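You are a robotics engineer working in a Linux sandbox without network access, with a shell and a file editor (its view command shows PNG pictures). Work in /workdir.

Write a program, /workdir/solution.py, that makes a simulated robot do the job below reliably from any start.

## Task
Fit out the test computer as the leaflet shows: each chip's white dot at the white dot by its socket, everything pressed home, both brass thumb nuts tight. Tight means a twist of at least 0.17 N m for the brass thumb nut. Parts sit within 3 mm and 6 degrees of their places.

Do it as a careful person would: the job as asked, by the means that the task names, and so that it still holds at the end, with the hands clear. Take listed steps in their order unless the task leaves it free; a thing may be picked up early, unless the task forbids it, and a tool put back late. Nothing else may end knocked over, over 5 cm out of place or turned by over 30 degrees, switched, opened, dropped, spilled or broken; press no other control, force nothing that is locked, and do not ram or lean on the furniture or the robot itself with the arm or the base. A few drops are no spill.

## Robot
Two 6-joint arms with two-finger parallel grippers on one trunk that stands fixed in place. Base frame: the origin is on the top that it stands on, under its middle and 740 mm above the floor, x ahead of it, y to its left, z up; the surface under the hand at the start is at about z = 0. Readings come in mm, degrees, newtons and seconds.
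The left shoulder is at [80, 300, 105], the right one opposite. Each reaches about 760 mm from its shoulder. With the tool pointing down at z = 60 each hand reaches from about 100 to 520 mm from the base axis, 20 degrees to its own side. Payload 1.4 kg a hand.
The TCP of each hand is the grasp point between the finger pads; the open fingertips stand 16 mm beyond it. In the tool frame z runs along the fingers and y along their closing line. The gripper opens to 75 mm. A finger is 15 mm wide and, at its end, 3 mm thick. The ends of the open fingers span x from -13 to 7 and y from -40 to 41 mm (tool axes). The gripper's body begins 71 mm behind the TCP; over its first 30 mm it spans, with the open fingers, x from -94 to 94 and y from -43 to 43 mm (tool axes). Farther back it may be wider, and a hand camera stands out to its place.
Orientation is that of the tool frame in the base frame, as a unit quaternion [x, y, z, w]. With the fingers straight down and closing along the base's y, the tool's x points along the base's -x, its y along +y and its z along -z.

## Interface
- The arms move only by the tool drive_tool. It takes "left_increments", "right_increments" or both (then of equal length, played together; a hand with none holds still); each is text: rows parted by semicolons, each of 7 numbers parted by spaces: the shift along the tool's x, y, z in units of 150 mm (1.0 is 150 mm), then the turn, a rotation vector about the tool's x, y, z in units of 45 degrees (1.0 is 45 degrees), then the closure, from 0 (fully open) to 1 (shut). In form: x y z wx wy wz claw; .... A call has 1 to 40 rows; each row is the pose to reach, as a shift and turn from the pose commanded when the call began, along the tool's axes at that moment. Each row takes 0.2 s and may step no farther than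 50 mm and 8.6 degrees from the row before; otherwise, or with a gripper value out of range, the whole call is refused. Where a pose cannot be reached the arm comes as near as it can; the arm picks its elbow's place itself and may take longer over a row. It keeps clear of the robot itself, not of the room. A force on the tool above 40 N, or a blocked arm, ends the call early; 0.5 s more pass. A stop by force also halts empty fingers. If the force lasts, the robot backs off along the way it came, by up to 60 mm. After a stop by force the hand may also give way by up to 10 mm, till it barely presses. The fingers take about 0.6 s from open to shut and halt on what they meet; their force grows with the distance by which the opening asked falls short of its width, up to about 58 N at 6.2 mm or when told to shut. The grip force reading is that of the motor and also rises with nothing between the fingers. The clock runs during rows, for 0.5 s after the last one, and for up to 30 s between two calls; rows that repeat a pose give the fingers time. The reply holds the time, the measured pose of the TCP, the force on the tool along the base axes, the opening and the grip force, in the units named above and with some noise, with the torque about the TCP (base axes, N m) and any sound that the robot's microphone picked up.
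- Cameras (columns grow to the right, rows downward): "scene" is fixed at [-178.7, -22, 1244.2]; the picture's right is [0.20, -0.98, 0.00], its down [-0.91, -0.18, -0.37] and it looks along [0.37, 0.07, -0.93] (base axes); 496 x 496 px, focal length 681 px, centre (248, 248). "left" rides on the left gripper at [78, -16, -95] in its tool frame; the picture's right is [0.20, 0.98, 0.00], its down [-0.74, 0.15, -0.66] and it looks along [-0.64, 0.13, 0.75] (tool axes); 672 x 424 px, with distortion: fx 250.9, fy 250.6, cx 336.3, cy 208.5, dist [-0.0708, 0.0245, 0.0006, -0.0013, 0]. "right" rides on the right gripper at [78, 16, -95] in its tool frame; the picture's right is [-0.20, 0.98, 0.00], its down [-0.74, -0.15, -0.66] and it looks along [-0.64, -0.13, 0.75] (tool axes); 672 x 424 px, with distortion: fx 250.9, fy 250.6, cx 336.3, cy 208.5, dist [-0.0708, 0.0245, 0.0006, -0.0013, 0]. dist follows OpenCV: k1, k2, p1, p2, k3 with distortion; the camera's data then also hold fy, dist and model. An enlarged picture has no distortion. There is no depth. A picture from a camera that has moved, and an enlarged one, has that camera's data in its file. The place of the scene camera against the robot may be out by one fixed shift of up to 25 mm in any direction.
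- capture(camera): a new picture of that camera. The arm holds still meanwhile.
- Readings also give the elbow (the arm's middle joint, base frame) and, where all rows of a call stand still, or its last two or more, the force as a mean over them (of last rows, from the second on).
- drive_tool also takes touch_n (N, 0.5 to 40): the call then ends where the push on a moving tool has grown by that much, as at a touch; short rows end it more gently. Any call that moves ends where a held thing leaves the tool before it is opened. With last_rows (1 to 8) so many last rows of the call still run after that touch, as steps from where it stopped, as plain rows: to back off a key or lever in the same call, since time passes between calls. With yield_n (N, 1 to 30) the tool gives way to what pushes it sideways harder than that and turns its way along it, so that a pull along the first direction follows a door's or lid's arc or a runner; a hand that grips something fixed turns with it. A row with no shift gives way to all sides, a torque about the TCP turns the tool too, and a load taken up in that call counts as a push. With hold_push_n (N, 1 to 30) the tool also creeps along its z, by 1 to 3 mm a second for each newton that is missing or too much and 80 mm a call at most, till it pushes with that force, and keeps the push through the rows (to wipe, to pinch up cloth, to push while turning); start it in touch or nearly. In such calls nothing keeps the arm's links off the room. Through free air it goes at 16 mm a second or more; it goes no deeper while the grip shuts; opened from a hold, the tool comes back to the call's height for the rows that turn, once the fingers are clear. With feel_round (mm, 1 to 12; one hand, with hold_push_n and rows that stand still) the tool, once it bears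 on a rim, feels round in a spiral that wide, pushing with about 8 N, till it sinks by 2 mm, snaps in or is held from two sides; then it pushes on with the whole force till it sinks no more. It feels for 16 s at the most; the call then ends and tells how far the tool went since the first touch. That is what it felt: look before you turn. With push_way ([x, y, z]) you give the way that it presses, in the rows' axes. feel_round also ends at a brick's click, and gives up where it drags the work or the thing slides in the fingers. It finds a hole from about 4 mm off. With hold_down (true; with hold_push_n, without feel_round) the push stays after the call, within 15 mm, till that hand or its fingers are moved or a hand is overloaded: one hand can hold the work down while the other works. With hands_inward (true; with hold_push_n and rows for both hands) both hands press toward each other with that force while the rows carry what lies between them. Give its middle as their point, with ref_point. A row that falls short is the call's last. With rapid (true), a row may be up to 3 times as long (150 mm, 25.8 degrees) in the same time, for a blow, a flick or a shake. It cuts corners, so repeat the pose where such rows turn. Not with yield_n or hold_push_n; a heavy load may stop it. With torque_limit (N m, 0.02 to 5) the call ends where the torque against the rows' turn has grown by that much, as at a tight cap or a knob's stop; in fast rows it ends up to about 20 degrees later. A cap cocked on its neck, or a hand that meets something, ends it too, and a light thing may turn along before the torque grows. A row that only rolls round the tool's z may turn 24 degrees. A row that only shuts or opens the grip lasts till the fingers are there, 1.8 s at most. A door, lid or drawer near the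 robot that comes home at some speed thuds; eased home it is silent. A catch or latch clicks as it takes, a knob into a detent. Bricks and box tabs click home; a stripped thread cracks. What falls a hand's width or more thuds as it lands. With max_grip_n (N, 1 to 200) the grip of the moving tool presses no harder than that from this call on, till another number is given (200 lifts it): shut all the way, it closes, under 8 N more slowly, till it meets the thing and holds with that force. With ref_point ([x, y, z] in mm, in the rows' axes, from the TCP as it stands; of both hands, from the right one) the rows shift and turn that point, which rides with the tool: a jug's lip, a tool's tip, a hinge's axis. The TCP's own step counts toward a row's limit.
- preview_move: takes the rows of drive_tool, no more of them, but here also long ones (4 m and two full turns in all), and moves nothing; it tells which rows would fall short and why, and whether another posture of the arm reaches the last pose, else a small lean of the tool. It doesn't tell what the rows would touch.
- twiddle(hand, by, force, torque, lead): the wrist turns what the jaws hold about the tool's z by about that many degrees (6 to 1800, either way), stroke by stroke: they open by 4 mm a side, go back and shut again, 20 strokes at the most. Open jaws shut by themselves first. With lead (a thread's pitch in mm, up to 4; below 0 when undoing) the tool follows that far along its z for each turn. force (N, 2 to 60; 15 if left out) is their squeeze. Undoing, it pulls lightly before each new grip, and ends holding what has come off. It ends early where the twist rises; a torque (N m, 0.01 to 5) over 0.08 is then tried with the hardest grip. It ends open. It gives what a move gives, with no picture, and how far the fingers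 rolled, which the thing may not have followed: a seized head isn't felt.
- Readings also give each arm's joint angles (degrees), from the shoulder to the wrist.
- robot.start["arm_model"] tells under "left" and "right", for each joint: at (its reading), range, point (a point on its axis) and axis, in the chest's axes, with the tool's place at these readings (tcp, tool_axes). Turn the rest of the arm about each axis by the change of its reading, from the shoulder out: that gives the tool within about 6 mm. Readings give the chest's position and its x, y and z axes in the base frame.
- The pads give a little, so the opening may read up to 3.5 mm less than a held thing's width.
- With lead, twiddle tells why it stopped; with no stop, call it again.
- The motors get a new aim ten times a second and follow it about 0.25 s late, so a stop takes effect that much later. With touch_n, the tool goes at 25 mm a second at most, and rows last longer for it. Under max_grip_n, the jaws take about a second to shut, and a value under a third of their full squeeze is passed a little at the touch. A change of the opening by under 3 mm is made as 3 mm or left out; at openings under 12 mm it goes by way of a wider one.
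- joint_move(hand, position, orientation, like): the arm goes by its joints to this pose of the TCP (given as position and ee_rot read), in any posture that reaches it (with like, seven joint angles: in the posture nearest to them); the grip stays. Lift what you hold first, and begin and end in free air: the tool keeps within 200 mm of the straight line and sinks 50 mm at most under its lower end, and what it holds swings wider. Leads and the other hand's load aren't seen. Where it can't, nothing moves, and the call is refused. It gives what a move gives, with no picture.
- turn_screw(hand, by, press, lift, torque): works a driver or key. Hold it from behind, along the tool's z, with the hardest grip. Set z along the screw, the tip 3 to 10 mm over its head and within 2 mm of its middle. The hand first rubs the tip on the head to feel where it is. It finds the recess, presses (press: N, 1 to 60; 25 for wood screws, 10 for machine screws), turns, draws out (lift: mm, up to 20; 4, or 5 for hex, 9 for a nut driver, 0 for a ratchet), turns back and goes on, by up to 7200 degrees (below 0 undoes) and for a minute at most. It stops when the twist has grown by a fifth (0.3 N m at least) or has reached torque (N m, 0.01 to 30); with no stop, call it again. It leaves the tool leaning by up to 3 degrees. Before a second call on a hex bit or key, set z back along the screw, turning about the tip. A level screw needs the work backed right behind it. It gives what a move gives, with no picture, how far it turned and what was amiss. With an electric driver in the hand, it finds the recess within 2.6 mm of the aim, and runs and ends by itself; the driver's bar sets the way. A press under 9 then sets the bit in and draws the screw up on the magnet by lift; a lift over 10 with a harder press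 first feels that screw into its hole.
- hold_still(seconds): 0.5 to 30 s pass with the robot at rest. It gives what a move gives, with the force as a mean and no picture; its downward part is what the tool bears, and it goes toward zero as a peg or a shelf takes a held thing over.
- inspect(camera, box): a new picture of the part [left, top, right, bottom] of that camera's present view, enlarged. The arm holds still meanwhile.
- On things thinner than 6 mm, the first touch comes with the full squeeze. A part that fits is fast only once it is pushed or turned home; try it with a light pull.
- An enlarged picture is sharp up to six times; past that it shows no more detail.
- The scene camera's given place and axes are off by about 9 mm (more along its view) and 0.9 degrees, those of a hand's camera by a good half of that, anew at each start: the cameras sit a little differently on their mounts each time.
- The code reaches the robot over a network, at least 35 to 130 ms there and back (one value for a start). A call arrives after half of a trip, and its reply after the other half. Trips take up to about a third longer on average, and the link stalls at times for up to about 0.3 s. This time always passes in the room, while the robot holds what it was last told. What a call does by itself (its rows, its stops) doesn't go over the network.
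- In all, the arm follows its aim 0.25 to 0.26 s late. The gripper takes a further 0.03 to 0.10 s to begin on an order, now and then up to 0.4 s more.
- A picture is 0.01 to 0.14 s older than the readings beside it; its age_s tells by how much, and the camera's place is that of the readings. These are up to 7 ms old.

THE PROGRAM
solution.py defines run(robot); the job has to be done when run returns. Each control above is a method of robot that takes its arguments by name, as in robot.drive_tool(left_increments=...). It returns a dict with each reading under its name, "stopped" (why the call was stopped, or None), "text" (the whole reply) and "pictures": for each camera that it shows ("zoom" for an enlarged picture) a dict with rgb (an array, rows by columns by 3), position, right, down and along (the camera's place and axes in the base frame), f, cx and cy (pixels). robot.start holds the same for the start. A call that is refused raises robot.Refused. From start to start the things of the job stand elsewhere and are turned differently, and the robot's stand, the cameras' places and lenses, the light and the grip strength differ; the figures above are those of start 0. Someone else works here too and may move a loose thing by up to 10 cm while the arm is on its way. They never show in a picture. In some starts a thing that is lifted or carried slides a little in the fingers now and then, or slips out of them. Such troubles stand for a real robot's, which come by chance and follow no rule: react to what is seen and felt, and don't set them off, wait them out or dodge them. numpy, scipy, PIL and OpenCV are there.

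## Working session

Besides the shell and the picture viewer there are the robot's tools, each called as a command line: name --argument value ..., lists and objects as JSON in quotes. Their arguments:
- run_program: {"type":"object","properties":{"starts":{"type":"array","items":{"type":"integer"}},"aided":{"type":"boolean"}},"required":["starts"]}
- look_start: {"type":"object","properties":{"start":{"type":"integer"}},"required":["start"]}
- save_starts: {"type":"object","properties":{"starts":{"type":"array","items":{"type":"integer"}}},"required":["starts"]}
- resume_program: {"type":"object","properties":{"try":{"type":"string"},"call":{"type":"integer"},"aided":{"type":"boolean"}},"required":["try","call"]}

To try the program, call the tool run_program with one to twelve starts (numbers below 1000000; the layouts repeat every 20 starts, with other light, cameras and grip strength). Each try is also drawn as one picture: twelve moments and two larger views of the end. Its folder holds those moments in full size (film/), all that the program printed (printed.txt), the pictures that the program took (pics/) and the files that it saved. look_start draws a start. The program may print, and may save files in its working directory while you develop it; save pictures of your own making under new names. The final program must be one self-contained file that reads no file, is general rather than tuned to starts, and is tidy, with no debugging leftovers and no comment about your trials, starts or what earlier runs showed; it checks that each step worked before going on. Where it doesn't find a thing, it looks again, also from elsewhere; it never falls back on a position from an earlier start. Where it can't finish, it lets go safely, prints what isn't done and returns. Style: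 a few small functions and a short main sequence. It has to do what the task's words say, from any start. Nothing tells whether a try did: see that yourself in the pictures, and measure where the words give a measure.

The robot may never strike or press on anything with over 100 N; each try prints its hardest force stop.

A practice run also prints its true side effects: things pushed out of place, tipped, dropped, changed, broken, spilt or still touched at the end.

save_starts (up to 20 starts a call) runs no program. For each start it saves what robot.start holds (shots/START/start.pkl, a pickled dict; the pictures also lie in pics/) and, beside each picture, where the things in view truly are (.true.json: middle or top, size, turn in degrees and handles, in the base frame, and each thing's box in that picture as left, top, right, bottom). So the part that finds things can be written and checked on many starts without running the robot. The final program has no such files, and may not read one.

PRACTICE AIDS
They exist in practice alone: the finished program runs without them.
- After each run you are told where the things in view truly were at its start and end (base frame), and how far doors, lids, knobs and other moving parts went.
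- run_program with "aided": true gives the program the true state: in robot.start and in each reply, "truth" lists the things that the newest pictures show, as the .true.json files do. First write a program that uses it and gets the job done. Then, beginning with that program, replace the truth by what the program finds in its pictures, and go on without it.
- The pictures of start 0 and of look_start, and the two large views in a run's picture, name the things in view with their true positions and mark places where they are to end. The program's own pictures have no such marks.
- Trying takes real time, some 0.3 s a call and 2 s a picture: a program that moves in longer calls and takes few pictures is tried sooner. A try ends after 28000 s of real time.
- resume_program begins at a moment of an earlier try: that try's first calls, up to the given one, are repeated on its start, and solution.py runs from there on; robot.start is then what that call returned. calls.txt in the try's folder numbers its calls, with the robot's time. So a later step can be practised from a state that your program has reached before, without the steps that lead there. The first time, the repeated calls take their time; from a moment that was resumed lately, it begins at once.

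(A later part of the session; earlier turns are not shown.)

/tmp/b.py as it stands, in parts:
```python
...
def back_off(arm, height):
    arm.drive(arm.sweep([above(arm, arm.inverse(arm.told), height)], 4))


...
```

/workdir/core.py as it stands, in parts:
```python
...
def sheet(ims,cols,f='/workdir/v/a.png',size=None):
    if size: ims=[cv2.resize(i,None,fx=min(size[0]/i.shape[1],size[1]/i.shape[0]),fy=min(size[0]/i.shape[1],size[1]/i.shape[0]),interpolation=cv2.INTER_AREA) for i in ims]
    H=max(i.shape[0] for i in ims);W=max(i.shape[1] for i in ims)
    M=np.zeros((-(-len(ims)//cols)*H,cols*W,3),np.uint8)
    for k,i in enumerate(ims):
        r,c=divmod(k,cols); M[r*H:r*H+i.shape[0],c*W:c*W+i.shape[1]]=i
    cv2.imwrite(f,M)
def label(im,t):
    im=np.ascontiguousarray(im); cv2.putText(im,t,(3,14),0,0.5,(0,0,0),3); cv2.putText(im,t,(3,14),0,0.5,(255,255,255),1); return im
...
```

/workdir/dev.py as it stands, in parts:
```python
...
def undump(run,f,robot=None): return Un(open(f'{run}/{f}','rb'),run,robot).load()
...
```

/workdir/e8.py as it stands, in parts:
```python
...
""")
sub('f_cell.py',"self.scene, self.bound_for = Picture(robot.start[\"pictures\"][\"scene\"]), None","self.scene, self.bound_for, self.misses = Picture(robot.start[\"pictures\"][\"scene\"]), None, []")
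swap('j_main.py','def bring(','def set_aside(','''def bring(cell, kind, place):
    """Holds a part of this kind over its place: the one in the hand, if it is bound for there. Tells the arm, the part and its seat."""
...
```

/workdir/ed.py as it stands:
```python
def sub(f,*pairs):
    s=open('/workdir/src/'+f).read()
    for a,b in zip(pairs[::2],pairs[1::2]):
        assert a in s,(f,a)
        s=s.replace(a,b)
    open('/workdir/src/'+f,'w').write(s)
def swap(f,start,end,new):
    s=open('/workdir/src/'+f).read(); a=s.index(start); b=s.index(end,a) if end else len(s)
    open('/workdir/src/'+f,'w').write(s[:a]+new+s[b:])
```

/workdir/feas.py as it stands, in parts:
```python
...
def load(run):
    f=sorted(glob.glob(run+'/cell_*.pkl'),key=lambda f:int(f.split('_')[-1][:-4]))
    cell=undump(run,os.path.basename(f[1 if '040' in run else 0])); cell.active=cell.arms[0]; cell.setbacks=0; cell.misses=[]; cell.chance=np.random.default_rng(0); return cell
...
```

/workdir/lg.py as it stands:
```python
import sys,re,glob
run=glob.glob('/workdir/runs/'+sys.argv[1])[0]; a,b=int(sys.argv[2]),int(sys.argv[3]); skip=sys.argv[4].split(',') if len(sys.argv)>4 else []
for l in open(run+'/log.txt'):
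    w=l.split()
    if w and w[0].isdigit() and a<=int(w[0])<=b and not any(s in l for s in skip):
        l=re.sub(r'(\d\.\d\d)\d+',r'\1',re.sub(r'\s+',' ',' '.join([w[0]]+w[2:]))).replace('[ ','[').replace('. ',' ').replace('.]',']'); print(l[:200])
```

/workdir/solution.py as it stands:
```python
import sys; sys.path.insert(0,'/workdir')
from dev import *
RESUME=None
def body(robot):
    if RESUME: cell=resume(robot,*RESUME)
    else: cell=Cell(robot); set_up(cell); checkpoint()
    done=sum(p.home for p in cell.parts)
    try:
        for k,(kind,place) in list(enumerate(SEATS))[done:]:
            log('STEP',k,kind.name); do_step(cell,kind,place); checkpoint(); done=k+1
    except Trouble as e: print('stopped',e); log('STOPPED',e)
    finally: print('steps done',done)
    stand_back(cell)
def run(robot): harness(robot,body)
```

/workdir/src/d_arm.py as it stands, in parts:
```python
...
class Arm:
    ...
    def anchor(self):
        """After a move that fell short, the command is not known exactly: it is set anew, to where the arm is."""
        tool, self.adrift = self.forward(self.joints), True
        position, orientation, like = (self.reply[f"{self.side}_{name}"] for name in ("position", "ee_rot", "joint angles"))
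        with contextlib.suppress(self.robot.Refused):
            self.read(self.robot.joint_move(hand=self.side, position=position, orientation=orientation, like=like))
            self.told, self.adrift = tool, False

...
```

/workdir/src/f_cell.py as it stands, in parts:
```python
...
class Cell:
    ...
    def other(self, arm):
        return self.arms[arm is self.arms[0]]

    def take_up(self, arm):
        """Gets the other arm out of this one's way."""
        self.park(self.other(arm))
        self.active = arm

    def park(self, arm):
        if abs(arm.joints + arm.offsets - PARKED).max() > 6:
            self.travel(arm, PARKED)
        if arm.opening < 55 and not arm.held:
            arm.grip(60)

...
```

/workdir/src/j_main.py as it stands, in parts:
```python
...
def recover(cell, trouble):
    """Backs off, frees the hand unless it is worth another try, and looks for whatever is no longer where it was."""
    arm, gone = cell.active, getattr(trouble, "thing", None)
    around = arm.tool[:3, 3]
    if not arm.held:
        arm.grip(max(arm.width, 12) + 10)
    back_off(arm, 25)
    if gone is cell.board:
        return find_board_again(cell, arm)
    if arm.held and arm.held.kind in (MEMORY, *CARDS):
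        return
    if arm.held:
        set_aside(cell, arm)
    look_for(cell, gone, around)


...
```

```bash
cd /workdir && cat dev.py; python - <<'E'
import re
L=[l.split() for l in open('/workdir/runs/073_start93/calls.txt')]
print(''.join((l[3][0] if l[0].isdigit() else '')+(f'[{l[0]}]' if l[0].isdigit() and int(l[0])%20==0 else '') for l in L[700:]))
E
```

```text
"""development harness: wraps the robot, logs every fit"""
import core, io, traceback
from core import *
G=core.__dict__
def shape_names():
    return _shape_names()
@functools.cache
def _shape_names():
    N={}
    for k,v in G.items():
        if isinstance(v,(Shape,G.get('Kind',Shape))): N[id(v)]=(k,)
        if hasattr(v,'shape') and isinstance(v.shape,Shape): N[id(v.shape)]=(k,'shape')
        if k in('FINGERS','CARDS','COVER'):
            for kk,vv in (enumerate(v.values()) if k=='COVER' else v.items() if isinstance(v,dict) else enumerate(v)):
                N[id(vv)]=(k,'[]',kk)
                if hasattr(vv,'shape'): N[id(vv.shape)]=(k,'[]s',kk)
    return N
class Pk(pickle.Pickler):
    def __init__(s,f): super().__init__(f); s.N=shape_names()
    def persistent_id(s,o):
        if isinstance(o,Robot): return ('robot',)
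        if type(o).__name__=='Picture' and not getattr(o,'_raw',0): return ('pic',getattr(o,'call',0),getattr(o,'cam','left'),o.pose,o.given,getattr(o,'tint',1.0))
        return s.N.get(id(o))
class Un(pickle.Unpickler):
    def __init__(s,f,run,robot=None): super().__init__(f); s.run=run; s.robot=robot; s.cache={}
    def persistent_load(s,p):
        if p[0]=='robot': return s.robot
        if p[0]=='pic': return LazyPic(s.run,*p[1:]) if s.robot is None else LazyPic(s.run,*p[1:]).get()
        v=G[p[0]]
        if p[0]=='COVER': v=list(v.values())
        return v if len(p)==1 else v.shape if p[1]=='shape' else v[p[2]] if p[1]=='[]' else v[p[2]].shape
@functools.cache
def pic_index(run): return [(f[:-5]+'.png',json.load(open(f))) for f in sorted(glob.glob(f'{run}/pics/*_*.json')) if 'true' not in f]
def pic_file(run,cam,given,call):
    if not call:
        f=f'{run}/pics/000_{cam}.png'
        return f if os.path.exists(f) else sorted(glob.glob(f"/workdir/runs/*_start{run.split('_start')[1]}/pics/000_{cam}.png"))[0]
    L=[(f,d) for f,d in pic_index(run) if f.endswith(cam+'.png') and abs(np.array(d['position'])-given[:3,3]).max()<.01 and abs(np.array(d['along'])-given[:3,2]).max()<2e-4]
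    if isinstance(call,tuple): L=[(f,d) for f,d in L if (d['f'],d['cx'],d['cy'],d.get('age_s'))==call[1:]]
    if not L:
        for other in sorted(glob.glob(f"/workdir/runs/*_start{run.split('_start')[1]}"))[::-1]:
            if os.path.basename(other)<os.path.basename(run): return pic_file(other,cam,given,call)
    return L[0][0]
class LazyPic:
    def __init__(s,*a): s.a=a; s.call=a[1]
    def get(s):
        run,call,cam,P,given,tint=s.a; f=pic_file(run,cam,given,call)
        d=json.load(open(f[:-4]+'.json')); d['rgb']=cv2.imread(f)[...,::-1].copy(); p=Picture(d,tint); p.pose,p.given=P,given; p.call,p.cam,p.tint=call,cam,tint; return p
def dump(o,f):
    with open(f,'wb') as h: Pk(h).dump(o)
def undump(run,f,robot=None): return Un(open(f'{run}/{f}','rb'),run,robot).load()
class Robot:
    def __init__(s,r): s.r=r; s.start=r.start; s.Refused=r.Refused; s.n=0; s.p=0; s.t=0; s.real=0; s.truth=r.start.get('truth')
    def __getattr__(s,name):
        def call(**kw):
            t=time.time(); s.n+=1; s.p+=1+(name=='inspect'); o=getattr(s.r,name)(**kw); s.real+=time.time()-t; s.t=o.get('t',s.t); s.last=o
            for c,p in o.get('pictures',{}).items(): p['call'],p['cam']=(s.n,p['f'],p['cx'],p['cy'],p.get('age_s')),c
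            if o.get('truth'): s.truth=o['truth']
            if o.get('stopped') or 'out of reach' in o.get('text','') or (name in ('twiddle',) or 'feel_round' in kw) or any(w in o.get('text','') for w in ('ound','crack','thud')):
                log('  REPLY',name,{k:v for k,v in kw.items() if 'incr' not in k},'|',o.get('stopped'),'|',' / '.join(l for l in o['text'].split('\n') if not any(l.strip().startswith(w) for w in SKIP))[:420])
            return o
        return call
SKIP=('t:','left_','right_','chest','stopped')
ROBOT=[None]; FITS=[]
def log(*a): R=ROBOT[0]; out('%4d %6.0f'%(R.n,R.t) if R else '',*a)
G['log']=log
_init=Picture.__init__
def init(s,data,tint=1.0):
    _init(s,data,tint); s.given=s.pose; s.call=data.get('call',0); s.cam=data.get('cam','scene' if data['rgb'].shape[1]==496 else 'left'); s.tint=tint
Picture.__init__=init
_fit=fit
def name_of(t): return getattr(getattr(t,'kind',None),'name',None) or (shape_names().get(id(t.shape)) or ('?',))[0]
def fit(picture,things,others,doubt,frame=None,tries=1,enough=0.75):
    t=time.time(); f=_fit(picture,things,others,doubt,frame,tries,enough)
    if ROBOT[0] and not (sys._getframe(1).f_code.co_name=='find_stock' and f.score<0.5):
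        cp=lambda L:[Thing(x.shape,x.pose.copy()) for x in L]
        FITS.append(dict(pic=picture,things=cp(things),others=cp(others),doubt=doubt,frame=frame,tries=tries,enough=enough,motion=f.motion,score=f.score,count=f.count,name=name_of(things[0]),by=sys._getframe(1).f_code.co_name))
        log('   fit#%d'%(len(FITS)-1),FITS[-1]['by'],FITS[-1]['name'],'%.2f n=%d'%(f.score,f.count),gap(things[0].pose,f.motion@things[0].pose).round(1),'%.1fs'%(time.time()-t))
        FITS[-1]['pic']=light(picture)
    return f
_seated=seated_pose; SEATED=[]
def seated_pose(views,part,seat):
    r=_seated(views,part,seat)
    if ROBOT[0]:
        cp=lambda L:[Thing(x.shape,x.pose.copy()) for x in L]
        if len(views)==2: SEATED.append(None)
        SEATED[-1]=([(light(p),cp(o)) for p,o in views],part.kind,seat,r,truth(part.kind.name.split()[0].lower()))
        FITS.append(dict(pic=light(views[-1][0]),things=[Thing(part.shape,seat)],others=cp(views[-1][1]),doubt=None,frame=None,tries=0,enough=0,motion=r[0]@inv(seat),score=r[1],count=0,name=part.kind.name,by='seated'))
        log('   fit#%d'%(len(FITS)-1),'seated',len(SEATED)-1)
    return r
G['seated_pose']=seated_pose
def log_views(views,part,f):
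    if ROBOT[0]:
        cp=lambda L:[Thing(x.shape,x.pose.copy()) for x in L]
        for p,o in views:
            FITS.append(dict(pic=light(p),things=cp([part]),others=cp(o),doubt=None,frame=None,tries=0,enough=0,motion=f.motion,score=f.score,count=f.count,name=part.kind.name,by='joint'))
            log('   fit#%d'%(len(FITS)-1),'joint %.2f n=%d'%(f.score,f.count))
G['log_views']=log_views
def light(p):
    q=Picture.__new__(Picture); q.__dict__={k:v for k,v in p.__dict__.items() if k not in('log','rgb')}; return q
G['fit']=fit
CELL=[None]; _cinit=Cell.__init__
def cinit(s,*a): _cinit(s,*a); CELL[0]=s
Cell.__init__=cinit
_route=route
def route(arm,goal,relief,load=None):
    try: return _route(arm,goal,relief,load)
    except Trouble: log('NO ROUTE',arm.side,arm.joints+arm.offsets,goal); raise
G['route']=route
DRIVES=[]; _drive=Arm.drive
def drive(s,path,**kw):
    ok=_drive(s,path,**kw); DRIVES.append(dict(n=ROBOT[0].n,side=s.side,told=s.inverse(s.told),joints=s.joints,force=s.force,torque=np.array(s.reply[s.side+'_wrist_torque']),kw=kw,ok=ok,offsets=s.offsets.copy())); held_truth(s); return ok
Arm.drive=drive
LASTH=[None]
def held_truth(a):
    p=a.held
    if not p or not ROBOT[0].truth: LASTH[0]=None; return
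    P=a.forward(a.joints+a.offsets); c=carry(P@p.in_hand,(p.kind.shape.bounds[:,0].min(0)+p.kind.shape.bounds[:,1].max(0))/2)
    T=[t for t in ROBOT[0].truth if p.kind.name.split()[0].lower() in t['name'] and norm(t['centre']-c)<40 and 'holder' not in t['name'] and 'rack' not in t['name']]
    if T:
        t=min(T,key=lambda t:norm(t['centre']-c)); log('      held',(t['centre']-c).round(0),'tilt',t['tilt'],'est %.0f'%np.degrees(np.arccos((P@p.in_hand)[2,2])),'w',a.width,'F',a.force)
def truth(name):
    return [(t['centre'],t['foot_top_z'],t['yaw'],t['tilt']) for t in (ROBOT[0].truth or []) if name in t['name']]
G['truth']=truth
def checkpoint(): dump(CELL[0],'cell_%d.pkl'%ROBOT[0].n); log('CHECKPOINT')
def resume(robot,run,n):
    run='/workdir/runs/'+run; robot.n=n; cell=CELL[0]=undump(run,'cell_%d.pkl'%n,robot)
    cell.misses=[]; cell.searched=getattr(cell,'searched',set()); cell.dropped=[]; cell.setbacks=0; cell.chance=np.random.default_rng(0)
    for p in cell.parts: p.home=p.holder is cell.board
    for a in cell.arms: a.read(robot.start); a.drift=getattr(a,'drift',np.eye(4)); a.adrift=False
    return cell
def side_view(cell,arm,name):
    other=cell.arms[arm is cell.arms[0]]; part=arm.held
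    T=flat(270,-110 if arm.side=='right' else 110,135)@pose(turn=(0,170,0)); cell.travel(arm,arm.inverse(T)); part.pose=arm.tool@part.in_hand
    target=carry(part.pose,(0,0,part.kind.height/3)); J,st=viewpoints(other,target,(260,),Relief(cell.things(part)+[Thing(ROOM,cell.board.pose)])); C=other.forward(J)@other.mount
    k=np.argmax(abs((C[:,:3,3]-target)@part.pose[:3,1])/norm(C[:,:3,3]-target,axis=1)-norm(C[:,:3,3]-target,axis=1)/1000)
    home=other.inverse(other.told); other.drive(other.sweep([J[k]-other.offsets])); p=other.look(corners_of(part,20)); dump((light(p),part,arm.fingers(arm.tool)),name+'.pkl'); other.drive(other.sweep([home]))
def harness(robot,body):
    R=ROBOT[0]=Robot(robot); t=time.time(); c=time.process_time()
    try: body(R)
    except Exception: s=traceback.format_exc(); log(s); print(s[-700:])
    finally:
        dump(FITS,'fits.pkl'); dump(DRIVES,'drives.pkl'); dump(SEATED,'seated.pkl'); dump(CELL[0],'cell.pkl'); print('calls',R.n,'robot s %.0f real %.0f (in calls %.0f) cpu %.0f'%(R.t,time.time()-t,R.real,time.process_time()-c))
def show(run,idx,cols=3,size=(560,354),crop=False,f='/workdir/v/a.png',refit=False):
    F=undump(run,'fits.pkl'); ims=[]
    for i in idx:
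        d=F[i]; p=d['pic'].get(); m,s=d['motion'],d['score']
        if refit: r=_fit(p,d['things'],d['others'],d['doubt'],d['frame'],d['tries'],d['enough']); m,s=r.motion,r.score
        ims.append(label(overlay(p,[Thing(t.shape,m@t.pose) for t in d['things']],d['others'],2 if size[0]>680 or crop else 1,crop),f"#{i} c{p.call[0] if p.call else 0} {d['name']} {s:.2f}"))
    sheet(ims,cols,f,size)
def true_pose(t):
    c=np.array(t['centre']); return flat(c[0],c[1],t['foot_top_z'][0],t['yaw'])
KINDS={'processor chip':PROCESSOR,'video chip':VIDEO,'test rom chip':ROM,'clock chip':CLOCK,'heat sink':SINK,'blade fuse':FUSE,'memory module':MEMORY,'red plug-in card':CARDS[0],'yellow plug-in card':CARDS[1],'blue plug-in card':CARDS[2],'card clamp bar':BAR,'brass thumb nut':NUT}
def setup6(robot,arms=('left',)):
    cell=Cell(robot); cell.board.pose=find_board(cell.scene,[],(300,100),450,(10,10,.3,.1,.1,4))[1]
    for arm in cell.arms:
        if arm.side in arms:
            cell.calibrate(arm)
            if len(arms)>1: park(cell,arm)
    C=cell.board.pose@inv(flat(315,30,0,-90))@flat(0,2)
    return parts6(cell)
def parts6(cell):
    C=cell.board.pose@inv(flat(315,30,0,-90))@flat(0,2)
    tray,rack=cell.holders=[Thing(TRAY,C@flat(248,262,0,-93)@flat(6.5,23.7)),Thing(RACK,C@flat(240,-208,0,-89)@flat(2.5,0))]
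    L=[(PROCESSOR,flat(203,226,11.5,-93)),(VIDEO,flat(295,262,11.5,87)),(ROM,flat(251,290,11.5,-93)),(ROM,flat(207,300,11.5,87)),(CLOCK,flat(248,222,11.5,-93)),(SINK,flat(459,330,0,49)),(BAR,flat(451,63,0,92)),(NUT,flat(456,-52)),(NUT,flat(434,-195))]
    L+=[(LYING_FUSE,flat(x,y,0,a+90)@flat(-8.3,0)) for x,y,a in ((151,112,65),(147,27,143))]
    cell.parts=[Part(k,C@T,tray if i<5 else None) for i,(k,T) in enumerate(L)]
    cell.parts+=[Part(MEMORY,rack.pose@pose((0,-95+28*k,7.5),(2,0,0)),rack) for k in range(4)]+[Part(CARDS[c],rack.pose@pose((0,25+34*k,7.5),(1.5,0,0)),rack) for k,c in enumerate((0,2,1))]
    return cell
def park(cell,arm): cell.travel(arm,np.array([0,-20,85,70,90,0.]))
def show2(items,cols=4,size=(500,316),crop=True):
    ims=[]
    for run,i in items:
        run=glob.glob(f'/workdir/runs/{run}')[0]; d=fits_of(run)[i]; p=d['pic'].get()
        im=overlay(p,[Thing(t.shape,d['motion']@t.pose) for t in d['things']],d['others'],2 if crop else 1,crop)
        k=min(size[0]/im.shape[1],size[1]/im.shape[0]); ims.append(label(cv2.resize(im,None,fx=k,fy=k,interpolation=cv2.INTER_AREA if k<1 else cv2.INTER_CUBIC),f"{run.split('start')[1]}#{i} {d['name']} {d['score']:.2f}"))
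    sheet(ims,cols)
@functools.cache
def fits_of(run): return undump(run,'fits.pkl')
iddiddidididdidddidd[720]ddiddiddjddddiddidid[740]dididdiddidididdiddd[760]idddiddddiddddididdj[780]ddddiddididdididddid[800]didididdidddidddiddd[820]diddddidddddiddididd[840]ddididdddddiddddidid[860]dddddiddddididdddddd[880]ddiiidiiidiiiddididd[900]ddddiddddididdddddid[920]dddididddddddddiidii[940]idiiiddididdddddiddd[960]dididdddddiddddididd[980]dddddddiiiidiiidiiid[1000]dididddddddddiidiiid[1020]iiiddididddddddddiid[1040]iiidiiiddididdddddid[1060]dd
```

```bash
cd /workdir && cat src/i_seat.py; sed -n '/ROOM/,+6p' src/b_models.py | head -60; grep -n "^BAR" -A3 src/b_models.py
```

```text
# ---------------------------------------------------------------- seating

NUDGES = [(0, 0), (0, 0), (0.9, 0), (-0.9, 0), (1.8, 0), (-1.8, 0), (0, 0.6), (0, -0.6)]


def see_board(cell, arm, seat):
    """An enlarged picture of a seat; where the board does not show well in it, a wider one."""
    def around(span):
        return carry(seat, list(itertools.product((-span, span), (10 - span, span - 10), (0, PCB - seat[2, 3]))))

    with contextlib.suppress(Lost):
        return sight(cell, arm, cell.board, around(40))
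    expected = arm.drift @ seat
    sight(cell, arm, cell.board, around(120), (12, 12, 3, 1, 1, 4))
    if norm(gap(expected, arm.drift @ seat) * (1, 1, 0, 0, 0, 3)) > 7:
        raise Lost(cell.board)
    return sight(cell, arm, cell.board, around(40), least=0.3)


def swing_fuse(cell, arm, angle):
    """Swings the held fuse between the pads: held lightly, it is wiped up along a post."""
    cost, wall, way, hold = wipe(cell, arm, cell.relief(), inv(arm.held.in_hand), angle)
    if cost == np.inf:
        raise Trouble("there is no room to stand the fuse up")
    cell.travel(arm, arm.inverse(wall @ way[0] @ hold))
    see_board(cell, arm, wall)
    arm.settle(wall @ way[1] @ hold, within=1)
    arm.grip(0, 3)
    side, reach, aways = np.sign(angle), abs(way[1, 0, 3]) - 4, []
    for push in range(6, 45, 3):
        arm.follow([wall @ flat(side * (reach - push), 0, min(push - 24, 8)) @ hold])
        aways.append(side * (inv(wall) @ arm.tool @ inv(hold))[0, 3])
        log("wipe", push, (inv(wall) @ arm.tool @ inv(hold))[:3, 3], arm.force, arm.reply[arm.side + "_grasp_force"], arm.width, [t for t in truth("fuse") if t[1][0] > 30])
        if aways[-1] < 0.5 or sum(away < 2.5 for away in aways) > 2:
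            break
    arm.grip(0, 50)
    arm.held.in_hand = inv(hold)
    arm.follow([wall @ way[3] @ hold])


def stand_up(cell, arm, seat, tilt):
    """Turns a fuse that was picked up lying till it can go into its seat, at best from fingers with this tilt."""
    part, way = arm.held, np.array([[raised(seat, height) for height in (0, 9, 20)]])
    part.kind, part.in_hand = FUSE, part.in_hand @ LIE
    for attempt in range(5):
        show_held(cell, arm, 25 if attempt else 5)
        angle = lean(inv(part.in_hand))
        log("stood", angle - tilt, tilt, [t for t in truth("fuse") if t[1][0] > 30])
        if abs(angle - tilt) < 6 + 2 * attempt or (abs(angle) < 33 and hurdle(arm, way @ inv(part.in_hand), cell.relief(), FUSE.width + 6) < 4):
            return
        swing_fuse(cell, arm, angle - tilt)
    raise Trouble("the fuse can't be stood up")


def hover(cell, arm, seat):
    if arm.held.kind not in (*CHIPS, SINK):
        show_held(cell, arm)
    cell.travel(arm, arm.inverse(raised(seat, arm.held.kind.depth + 14) @ inv(arm.held.in_hand)))


def line_up(cell, arm, goal):
    """Brings the held part to this pose by sight."""
    part = arm.held
    for within in (0.7, 0.7, 0.8, 0.9, 1.1, 1.5, 2.5):
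        see_held(cell, arm, see_board(cell, arm, goal))
        feet = corners_of(part)[::2]
        miss = carry(goal @ inv(part.pose), feet) - feet
        log("miss", gap(part.pose, goal), "in hand", gap(arm.tool @ part.in_hand, part.pose))
        if norm(miss * (1, 1, 0.25), axis=1).max() < within:
            return
        arm.settle(goal @ inv(part.pose) @ arm.tool, carry(inv(arm.tool), feet), 0.55, 4)
    raise Trouble(f"the {part.kind.name} can't be lined up")


def proud(part, seat):
    """How far the higher end of a part stands out of its seat."""
    ends = part.shape.bounds[0, :, :1] * (1, 0, 0)
    return carry(inv(seat) @ part.pose, ends)[:, 2].max()


def push_in(cell, arm, seat, force):
    """Lets the held part down and pushes. Tells whether it went in: it then sinks under the push, and is seen to be down."""
    part, kind = arm.held, arm.held.kind
    arm.slide((0, 0, -proud(part, seat) - 2), 2)
    landed = arm.tool[2, 3]
    arm.press(force, part.in_hand[:3, 3])
    if kind.depth < 3:
        return True
    for more in (6, 10):
        if landed - arm.tool[2, 3] > 1.5:
            arm.press(kind.push + more, part.in_hand[:3, 3])
        sunk = landed - arm.tool[2, 3]
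        see_held(cell, arm, see_board(cell, arm, seat))
        log("pushed", force, proud(part, seat), sunk, gap(seat, part.pose), arm.force)
        if proud(part, seat) < kind.home + 1.5 and (sunk > 0.45 * kind.depth or kind is BAR):
            return True
        if sunk < 2 or kind is BAR:
            break
    return False


def insert(cell, arm, seat):
    """Puts the held part into its seat. Where it lands on the rim, it is tried a little beside, and a little harder."""
    kind = arm.held.kind
    for attempt, nudge in enumerate(NUDGES):
        hover(cell, arm, seat)
        line_up(cell, arm, pose(arm.tool[:3, :2] @ nudge) @ raised(seat, kind.depth + 4.5))
        if push_in(cell, arm, seat, kind.push + 4 * (attempt > 0)):
            return
        arm.slide((0, 0, kind.depth + 8))
    raise Trouble(f"the {kind.name} does not go in")


def start_nut(cell, arm, seat):
    """Sets the held nut on its stud and gives it a first turn, till it stays there under a light pull."""
    nut, yaws = arm.held, np.arange(0, -91, -7.5)
    for nudge in (0, 0, 1.5, -1.5, 3, -3):
        hover(cell, arm, seat)
        line_up(cell, arm, seat @ flat(nudge, 0, NUT.depth + 4.5))
        tools = np.array([seat @ flat(nudge, 0, NUT.depth - 1, yaw) @ inv(nut.pose) @ arm.tool for yaw in yaws])
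        arm.slide((0, 0, NUT.depth - 1 - proud(nut, seat)), 2)
        arm.follow(tools, 4)
        log("turned", gap(tools[-1], arm.tool), arm.force, truth("nut"))
        arm.follow(raised(tools[-1:], 11))
        see_held(cell, arm, see_board(cell, arm, seat))
        log("pushed", -4, proud(nut, seat), gap(seat, nut.pose), truth("nut"))
        if proud(nut, seat) < NUT.depth + 1:
            arm.follow(tools[-1:])
            return
        arm.follow(raised(tools[::-1], 11))
    raise Trouble("the thumb nut does not take")


def press_top(cell, arm, part, seat, force):
    """Presses on the middle of a part with the shut fingertips."""
    top = np.array([0, 0, part.kind.height + 5])
    tool = resting_on(inv(part.in_hand), top)
    arm.grip(0, 30)
    if norm(gap(arm.tool, seat @ tool)[:3]) > 45:
        cell.travel(arm, arm.inverse(raised(seat @ tool, 20)))
        see_board(cell, arm, seat)
    arm.settle(seat @ tool, tries=2)
    arm.slide((0, 0, -9), 2)
    arm.press(force, carry(inv(tool), top))
    arm.slide((0, 0, 30))


def seated_pose(views, part, seat):
    """The pose that suits these views of a part at its seat best, and its score."""
    near, far = (fit_views(views, [Thing(part.shape, seat)], doubt, seat, tries, 0.9)
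                 for doubt, tries in (((0.3,) * 6, 2), ((1.2, 1.2, 2, 2, 2, 2.5), 12)))
    found = near if near.score + 0.04 > far.score else far
    return found.motion @ seat, found.score


def astray(part, seat):
    """How far a corner of a part is off its seat, sideways."""
    return norm((corners_of(part) - corners_of(Thing(part.shape, seat)))[:, :2], axis=1).max()


def is_home(cell, arm, part, seat):
    """Whether a part is home in its seat, as seen from two places together, and from more where that is in doubt."""
    views = []
    for count in range(1, 6):
        picture = see_board(cell, arm, seat)
        views.append((picture, arm.hand(picture) + cell.things(part)))
        if count > 1:
            part.pose, score = seated_pose(views, part, seat)
            log("seen at seat", score, proud(part, seat), astray(part, seat), gap(seat, part.pose))
            home = max(proud(part, seat), astray(part, seat) - 1) < part.kind.home
            if score > (0.65 - 0.06 * count if home else 1.35 - 0.2 * count):
                part.pose = seat if home else part.pose
                return home
        cell.look_elsewhere(arm, carry(seat, (0, 0, part.kind.height / 2)), seat[:3, count % 2])
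    raise Lost(part)


def press_home(cell, part, seat):
    """Presses a part that has a flat top once more, and sees that it is home. One that is not is left to be taken out again."""
    for force in (28, 32) if part.kind in (*CHIPS, SINK) else (0,):
        if force:
            press_top(cell, part.arm, part, seat, force)
        if is_home(cell, part.arm, part, seat):
            return
        if astray(part, seat) > 2:
            break
    part.placed = False
    raise Trouble(f"the {part.kind.name} is not home")


def tighten(arm, tools, idle):
    """Turns through these poses with the full grip, a little at a time. Tells whether the twist has risen enough."""
    arm.grip(0)
    twists = []
    for first in range(0, len(tools) - 2, 2):
        arm.follow(tools[first:first + 3], 1)
        twists.append(arm.twist - idle)
        log("tighten", first, twists[-1] > 0.24, idle, twists[-1], arm.width, arm.reply[arm.side + "_grasp_force"], gap(tools[first + 2], arm.tool), truth("nut"))
        if arm.width < 0.8 * NUT.width:
            break
        if twists[-1] > 0.24 or sum(twist > 0.15 for twist in twists) > 2:
            return True
    return False


def strokes(cell, nut, seat):
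    """The arm that turns a nut on its stud best, and the tool's poses on the seated nut through one clockwise stroke."""
    relief, options = cell.relief(nut), []
    for arm, tilt in itertools.product(cell.arms, (0, -12, 12, -24, 24)):
        tools = np.array([seat @ grip_at(0, 0, 4, yaw, tilt) for yaw in np.arange(0, -720, -7.5)])
        costs = hurdle(arm, np.stack([tools, raised(tools, 8)], 1), relief, NUT.width + 11)
        options += [(costs[first:first + size].mean() + 40 / size + abs(tilt) / 8, arm, tools[first:first + size])
                    for first in range(48) for size in (9, 13, 17, 21, 25, 29)]
    cost, arm, tools = min(options, key=lambda option: option[0])
    log("stroke", arm.side, len(tools), cost, turn_of(tools[0]))
    if cost == np.inf:
        raise Trouble("there is no room to turn the thumb nut")
    return arm, tools


def see_nut(cell, arm, nut, seat):
    """How far a nut has yet to go down its stud."""
    picture, nut.pose = see_board(cell, arm, seat), raised(seat, np.clip(proud(nut, seat), 0, NUT.depth - 1.5))
    found = fit(picture, [nut], arm.hand(picture) + cell.things(nut), (0.3, 0.3, 1.5, 0.3, 0.3, 0.1), tries=6)
    if found.score < 0.25:
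        raise Lost(nut)
    nut.pose = found.motion @ nut.pose
    log("seen at seat", found.score, proud(nut, seat), 0, gap(seat, nut.pose))
    return max(proud(nut, seat), 0)


def screw_on(cell, nut, seat):
    """Runs a nut that is on its stud down with light strokes, and tightens it till the twist has risen in two grips."""
    (arm, tools), heights, idle, tight = strokes(cell, nut, seat), [], [], 0
    cell.take_up(arm)
    arm.grip(NUT.width + 11)
    cell.travel(arm, arm.inverse(raised(tools[0], 22)))
    while tight < 2:
        if len(idle) * len(tools) > 550:
            raise Trouble("the thumb nut does not get tight")
        if idle:
            arm.follow(raised(tools[::-1], heights[-1]))
        heights.append(see_nut(cell, arm, nut, seat))
        arm.settle(raised(tools[0], heights[-1]), tries=2)
        if len(idle) < 2 or 0.7 < heights[-1] < heights[-4:][0] - 0.4:
            arm.grip(0, 15)
            arm.follow(raised(tools, heights[-1]), 1)
            log("ran", heights[-1], arm.width, arm.twist, truth("nut"))
        else:
            tight += tighten(arm, raised(tools, heights[-1]), np.median(idle))
        idle.append(arm.twist)
        arm.grip(NUT.width + 11)
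    arm.slide((0, 0, 25))
ROOM = Shape([box(WALL - 200, 0, -1, 900, 400, 1600, WHITE), box(NEIGHBOUR + 300, 30, 0, 55, 600, 400, WHITE)]
             + [box(0, LEAFLET + 200 + 10 * k, 0, 19 * (k + 1), 440, 400, WHITE) for k in range(15)], 100)
STANDS = Shape([drum(0, 0, 0, 90, 96, BLACK), drum(0, 0, 0, 900, 56, BLACK)] + [box(58, y, 0, 3, 72, 200, BLACK) for y in (-300, 300)]
               + [drum(60, y, 0, 140, 84, BLACK) for y in (-300, 300)], 100)

# Cuts through a finger, from its tip up: z, front and back x, inner y, outer y at the front and at the back.
FINGER_CUTS = [(16, 7, -5.4, 0, 2.9, 2.3), (-10.6, 6.8, -29.2, 0.8, 7.7, 2.3),
107:BAR = Kind("clamp bar", [rounded(118, 18, 4, 7.8, BLACK)] + [drum(x, 0, 7.8, 7.85, 7, (90, 85, 70, 1)) for x in (-49, 49)],
108-           1.5, 15, (0, -15, 15), (0, 180), home=3.5)
109-NUT = Kind("thumb nut", [drum(0, 0, 4.7, 13, 22.4, BRASS, 24), drum(0, 0, 0, 4.7, 11.4, BRASS), drum(0, 0, 13, 13.05, 6.4, (60, 45, 20, 1))],
110-           0.3, 7, turns=tuple(range(0, 360, 20)))
```

```bash
cd /workdir && python -c "
from dev import *
import glob
fs=sorted(glob.glob('runs/073_start93/pics/*.png'),key=lambda f:int(f.split('/')[-1].split('_')[0]))
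fs=[f for f in fs if int(f.split('/')[-1].split('_')[0])>890]
print(len(fs))
for f in fs:
    d=json.load(open(f[:-4]+'.json')); print(f.split('/')[-1][:-9],np.round(d['position']).astype(int),end='; ')
sheet([label(cv2.imread(f),f.split('/')[-1]) for f in fs[:48]],8,size=(240,190))
"
```

```text
77
894 [310 -17 146]; 897 [312 -17 168]; 899 [177  52 189]; 904 [424 196 158]; 906 [426 196 108]; 913 [426 196 100]; 918 [424 198 156]; 920 [426 197 105]; 927 [424 195 100]; 933 [441  32 170]; 935 [441  32 118]; 945 [324 119 332]; 946 [324 119 332]; 947 [324 119 332]; 949 [370 223 332]; 950 [370 223 332]; 951 [370 223 332]; 953 [325 105 263]; 954 [325 105 263]; 955 [325 105 263]; 958 [414 234 144]; 960 [413 232  89]; 967 [412 232  83]; 972 [415 229 149]; 974 [417 226  96]; 982 [416 226  92]; 987 [433  56 172]; 989 [438  57 119]; 999 [323 119 332]; 1000 [323 119 332]; 1002 [371 223 336]; 1003 [371 223 336]; 1004 [371 223 336]; 1006 [326 106 264]; 1007 [326 106 264]; 1008 [326 106 264]; 1011 [412 269 103]; 1013 [413 272  51]; 1020 [413 269  45]; 1025 [422 252 148]; 1027 [422 248  96]; 1035 [420 247  91]; 1040 [437  78 174]; 1042 [440  76 117]; 1052 [322 118 332]; 1053 [323 118 332]; 1054 [323 118 332]; 1055 [323 118 332]; 1057 [370 222 332]; 1058 [370 222 332]; 1059 [370 222 332]; 1061 [326 105 263]; 1062 [327 105 263]; 1063 [327 105 263]; 1066 [434  48 176]; 1068 [435  47 119]; 1079 [324 118 330]; 1080 [324 118 330]; 1082 [369 222 331]; 1083 [369 222 331]; 1084 [369 222 331]; 1086 [327 106 265]; 1087 [327 106 265]; 1088 [327 106 265]; 1091 [436  68 178]; 1093 [438  68 117]; 1103 [324 119 333]; 1104 [324 119 333]; 1106 [366 220 331]; 1107 [366 220 331]; 1108 [366 220 332]; 1110 [275 124 261]; 1111 [275 124 261]; 1112 [275 124 261]; 1115 [412 274 158]; 1117 [412 275 105]; 1124 [411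 273 100]; 
```

View /workdir/v/a.png

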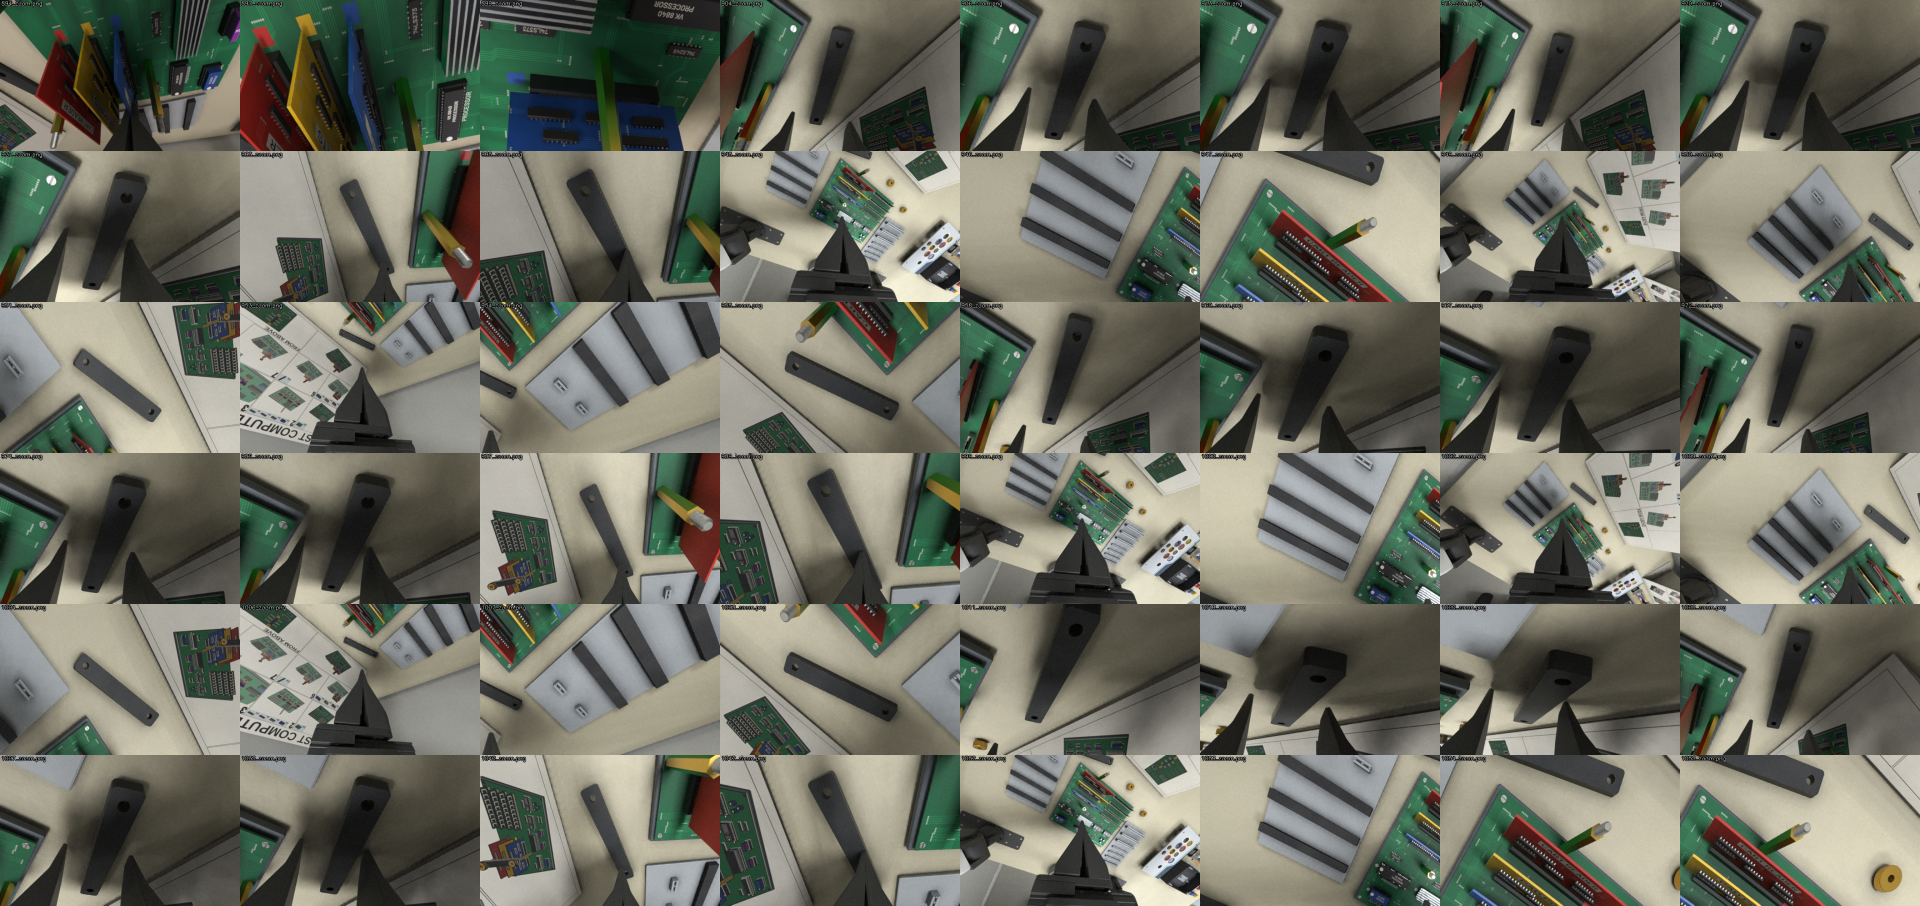

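```bash
cd /workdir && python - <<'E'
from dev import *
for run in ('072_start86','072_start80','072_start87','072_start82'):
    D=undump('runs/'+run,'drives.pkl')
    L=[d for d in D if d['side']=='left']
    print(run,[ (d['n'],d['side']) for d in D if not d['ok']])
    for a,b in ((100,300),(300,500),(500,650),(740,790),(790,860),(860,1200)):
        X=np.array([d['told']-d['joints'] for d in L if a<=d['n']<b])
        if len(X): print('  ',a,b,len(X),np.median(X,0))
E
```

```text
072_start86 [(695, 'right'), (734, 'right'), (1068, 'left'), (1077, 'left')]
   100 300 149 [ 0.1   0.41  0.01 -0.02  0.08  0.1 ]
   300 500 67 [ 0.17  0.29 -0.12  0.14  0.13  0.27]
   500 650 8 [ 0.3   0.21 -0.26 -0.03  0.21  0.36]
   740 790 31 [ 0.17  0.65 -1.73  0.81  0.17 -0.14]
   790 860 52 [ 0.17  0.67 -1.68  1.    0.15 -0.17]
   860 1200 180 [ 0.15  0.35 -1.27  0.63  0.16 -0.13]
072_start80 [(657, 'right'), (692, 'right')]
   100 300 152 [ 0.15  0.29  0.14 -0.1   0.18  0.14]
   300 500 115 [ 0.11  0.19  0.14 -0.18  0.11  0.07]
   500 650 8 [-0.03 -0.01  0.12 -0.23 -0.04 -0.13]
   740 790 28 [-0.16  0.34  0.4  -0.65  0.43 -0.42]
   790 860 54 [-0.18 -0.01  0.36 -0.73  0.47 -0.31]
   860 1200 146 [-0.27 -0.11  0.34 -0.71  0.49 -0.36]
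072_start87 [(683, 'right')]
   100 300 135 [0.08 0.24 0.09 0.03 0.09 0.13]
   300 500 93 [ 0.05  0.18 -0.09  0.15  0.11  0.1 ]
   500 650 17 [-0.15  0.28 -0.45  0.34 -0.12 -0.04]
   740 790 17 [ 0.07  0.3  -0.48  0.45  0.06  0.18]
   790 860 50 [ 0.03  0.07 -0.24  0.35  0.15  0.12]
   860 1200 146 [ 0.06  0.09 -0.36  0.46  0.03  0.01]
072_start82 []
   100 300 147 [ 0.03  0.34  0.17 -0.13  0.12  0.09]
   300 500 128 [ 0.15  0.3   0.16 -0.01  0.09  0.16]
   500 650 97 [ 0.11  0.65  0.04 -0.07  0.13  0.07]
   740 790 31 [ 0.08  0.71 -0.22  0.03  0.16  0.05]
   790 860 54 [ 0.19  0.42 -0.25  0.06  0.16  0.09]
   860 1200 138 [ 0.14  0.4  -0.16  0.05  0.18  0.05]
```

```bash
cd /workdir && python - <<'E'
from ed import *
sub('f_cell.py','''        """Gets the other arm out of this one's way."""
        self.park(self.other(arm))
        self.active = arm
''','''        """Gets the other arm out of this one's way. A stop of that one has set this one's command anew as well."""
        self.park(self.other(arm))
        if arm is not self.active:
            arm.anchor()
        self.active = arm
''')
E
python lg.py 072_start89 1125 1190 fit#,held | cut -c1-220; python lg.py 072_start86 1055 1110 fit#,held | cut -c1-220
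```

```text
1127 ran 2.06 21.1 0.05 []
1130 seen at seat 0.83 1.39 0 [-0.3 -0.11 1.39 0.02 -0.06 0 ]
1134 ran 1.39 21.7 0.1 []
1137 seen at seat 0.83 0.80 0 [-0.26 -0.08 0.8 0.02 -0.04 -0 ]
1141 ran 0.80 21.6 0.1 []
1144 seen at seat 0.84 0.73 0 [-0.29 -0.04 0.74 0.01 -0.04 -0 ]
1148 ran 0.73 0.0 -0.02 []
1152 seen at seat 0.84 0.66 0 [-0.31 -0.05 0.66 0.04 -0.04 -0 ]
1156 tighten 0 True 0.05 0.38 21.1 60.0 [-0.88 0.16 -0.87 0.24 0.18 2.55] []
1160 seen at seat 0.83 0.73 0 [-0.26 -0.1 0.73 0.01 -0.06 0 ]
1164 tighten 0 True 0.05 0.36 20.6 60.9 [0.2 0.62 -0.48 0.26 0.27 3.38] []
1166 CHECKPOINT
1056 seen at seat 0.90 1.41 0 [-0.3 -0.22 1.39 0.15 -0.08 -0 ]
1060 ran 1.41 21.4 0.11 []
1063 seen at seat 0.92 0.77 0 [-0.32 -0.18 0.76 0.11 -0.09 0 ]
1068 ran 0.77 0.0 -0.01 []
1072 seen at seat 0.90 0.82 0 [-0.21 -0.18 0.81 0.11 -0.1 0 ]
1077 ran 0.82 0.0 0.0 []
1081 seen at seat 0.91 0.84 0 [-0.23 -0.14 0.84 0.06 -0.07 0 ]
1085 ran 0.84 21.4 0.07 []
1088 seen at seat 0.86 0.48 0 [-0.16 -0.1 0.48 0.04 -0.04 -0 ]
1091 tighten 0 True 0.03 0.26 20.8 50.1 [-0.2 0.1 -0.6 0.19 0.3 2.38] []
1095 seen at seat 0.92 0.69 0 [-0.25 -0.14 0.68 0.09 -0.08 0 ]
1098 tighten 0 True 0.03 0.35 20.8 50.0 [-0.03 0.64 0.33 0.14 0.33 2.85] []
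1100 CHECKPOINT
```

```bash
cd /workdir && python - <<'E'
from ed import *
sub('i_seat.py','0.7 < heights[-1] < heights[-4:][0] - 0.4','1 < heights[-1] < heights[-4:][0] - 0.4')
sub('j_main.py','''    back_off(arm, 25)
    if gone is cell.board:''','''    back_off(arm, 25)
    arm.anchor()
    if gone is cell.board:''')
E
cp old/sol_full.py solution.py; python -c "import dev"
```

```text
(no output)
```

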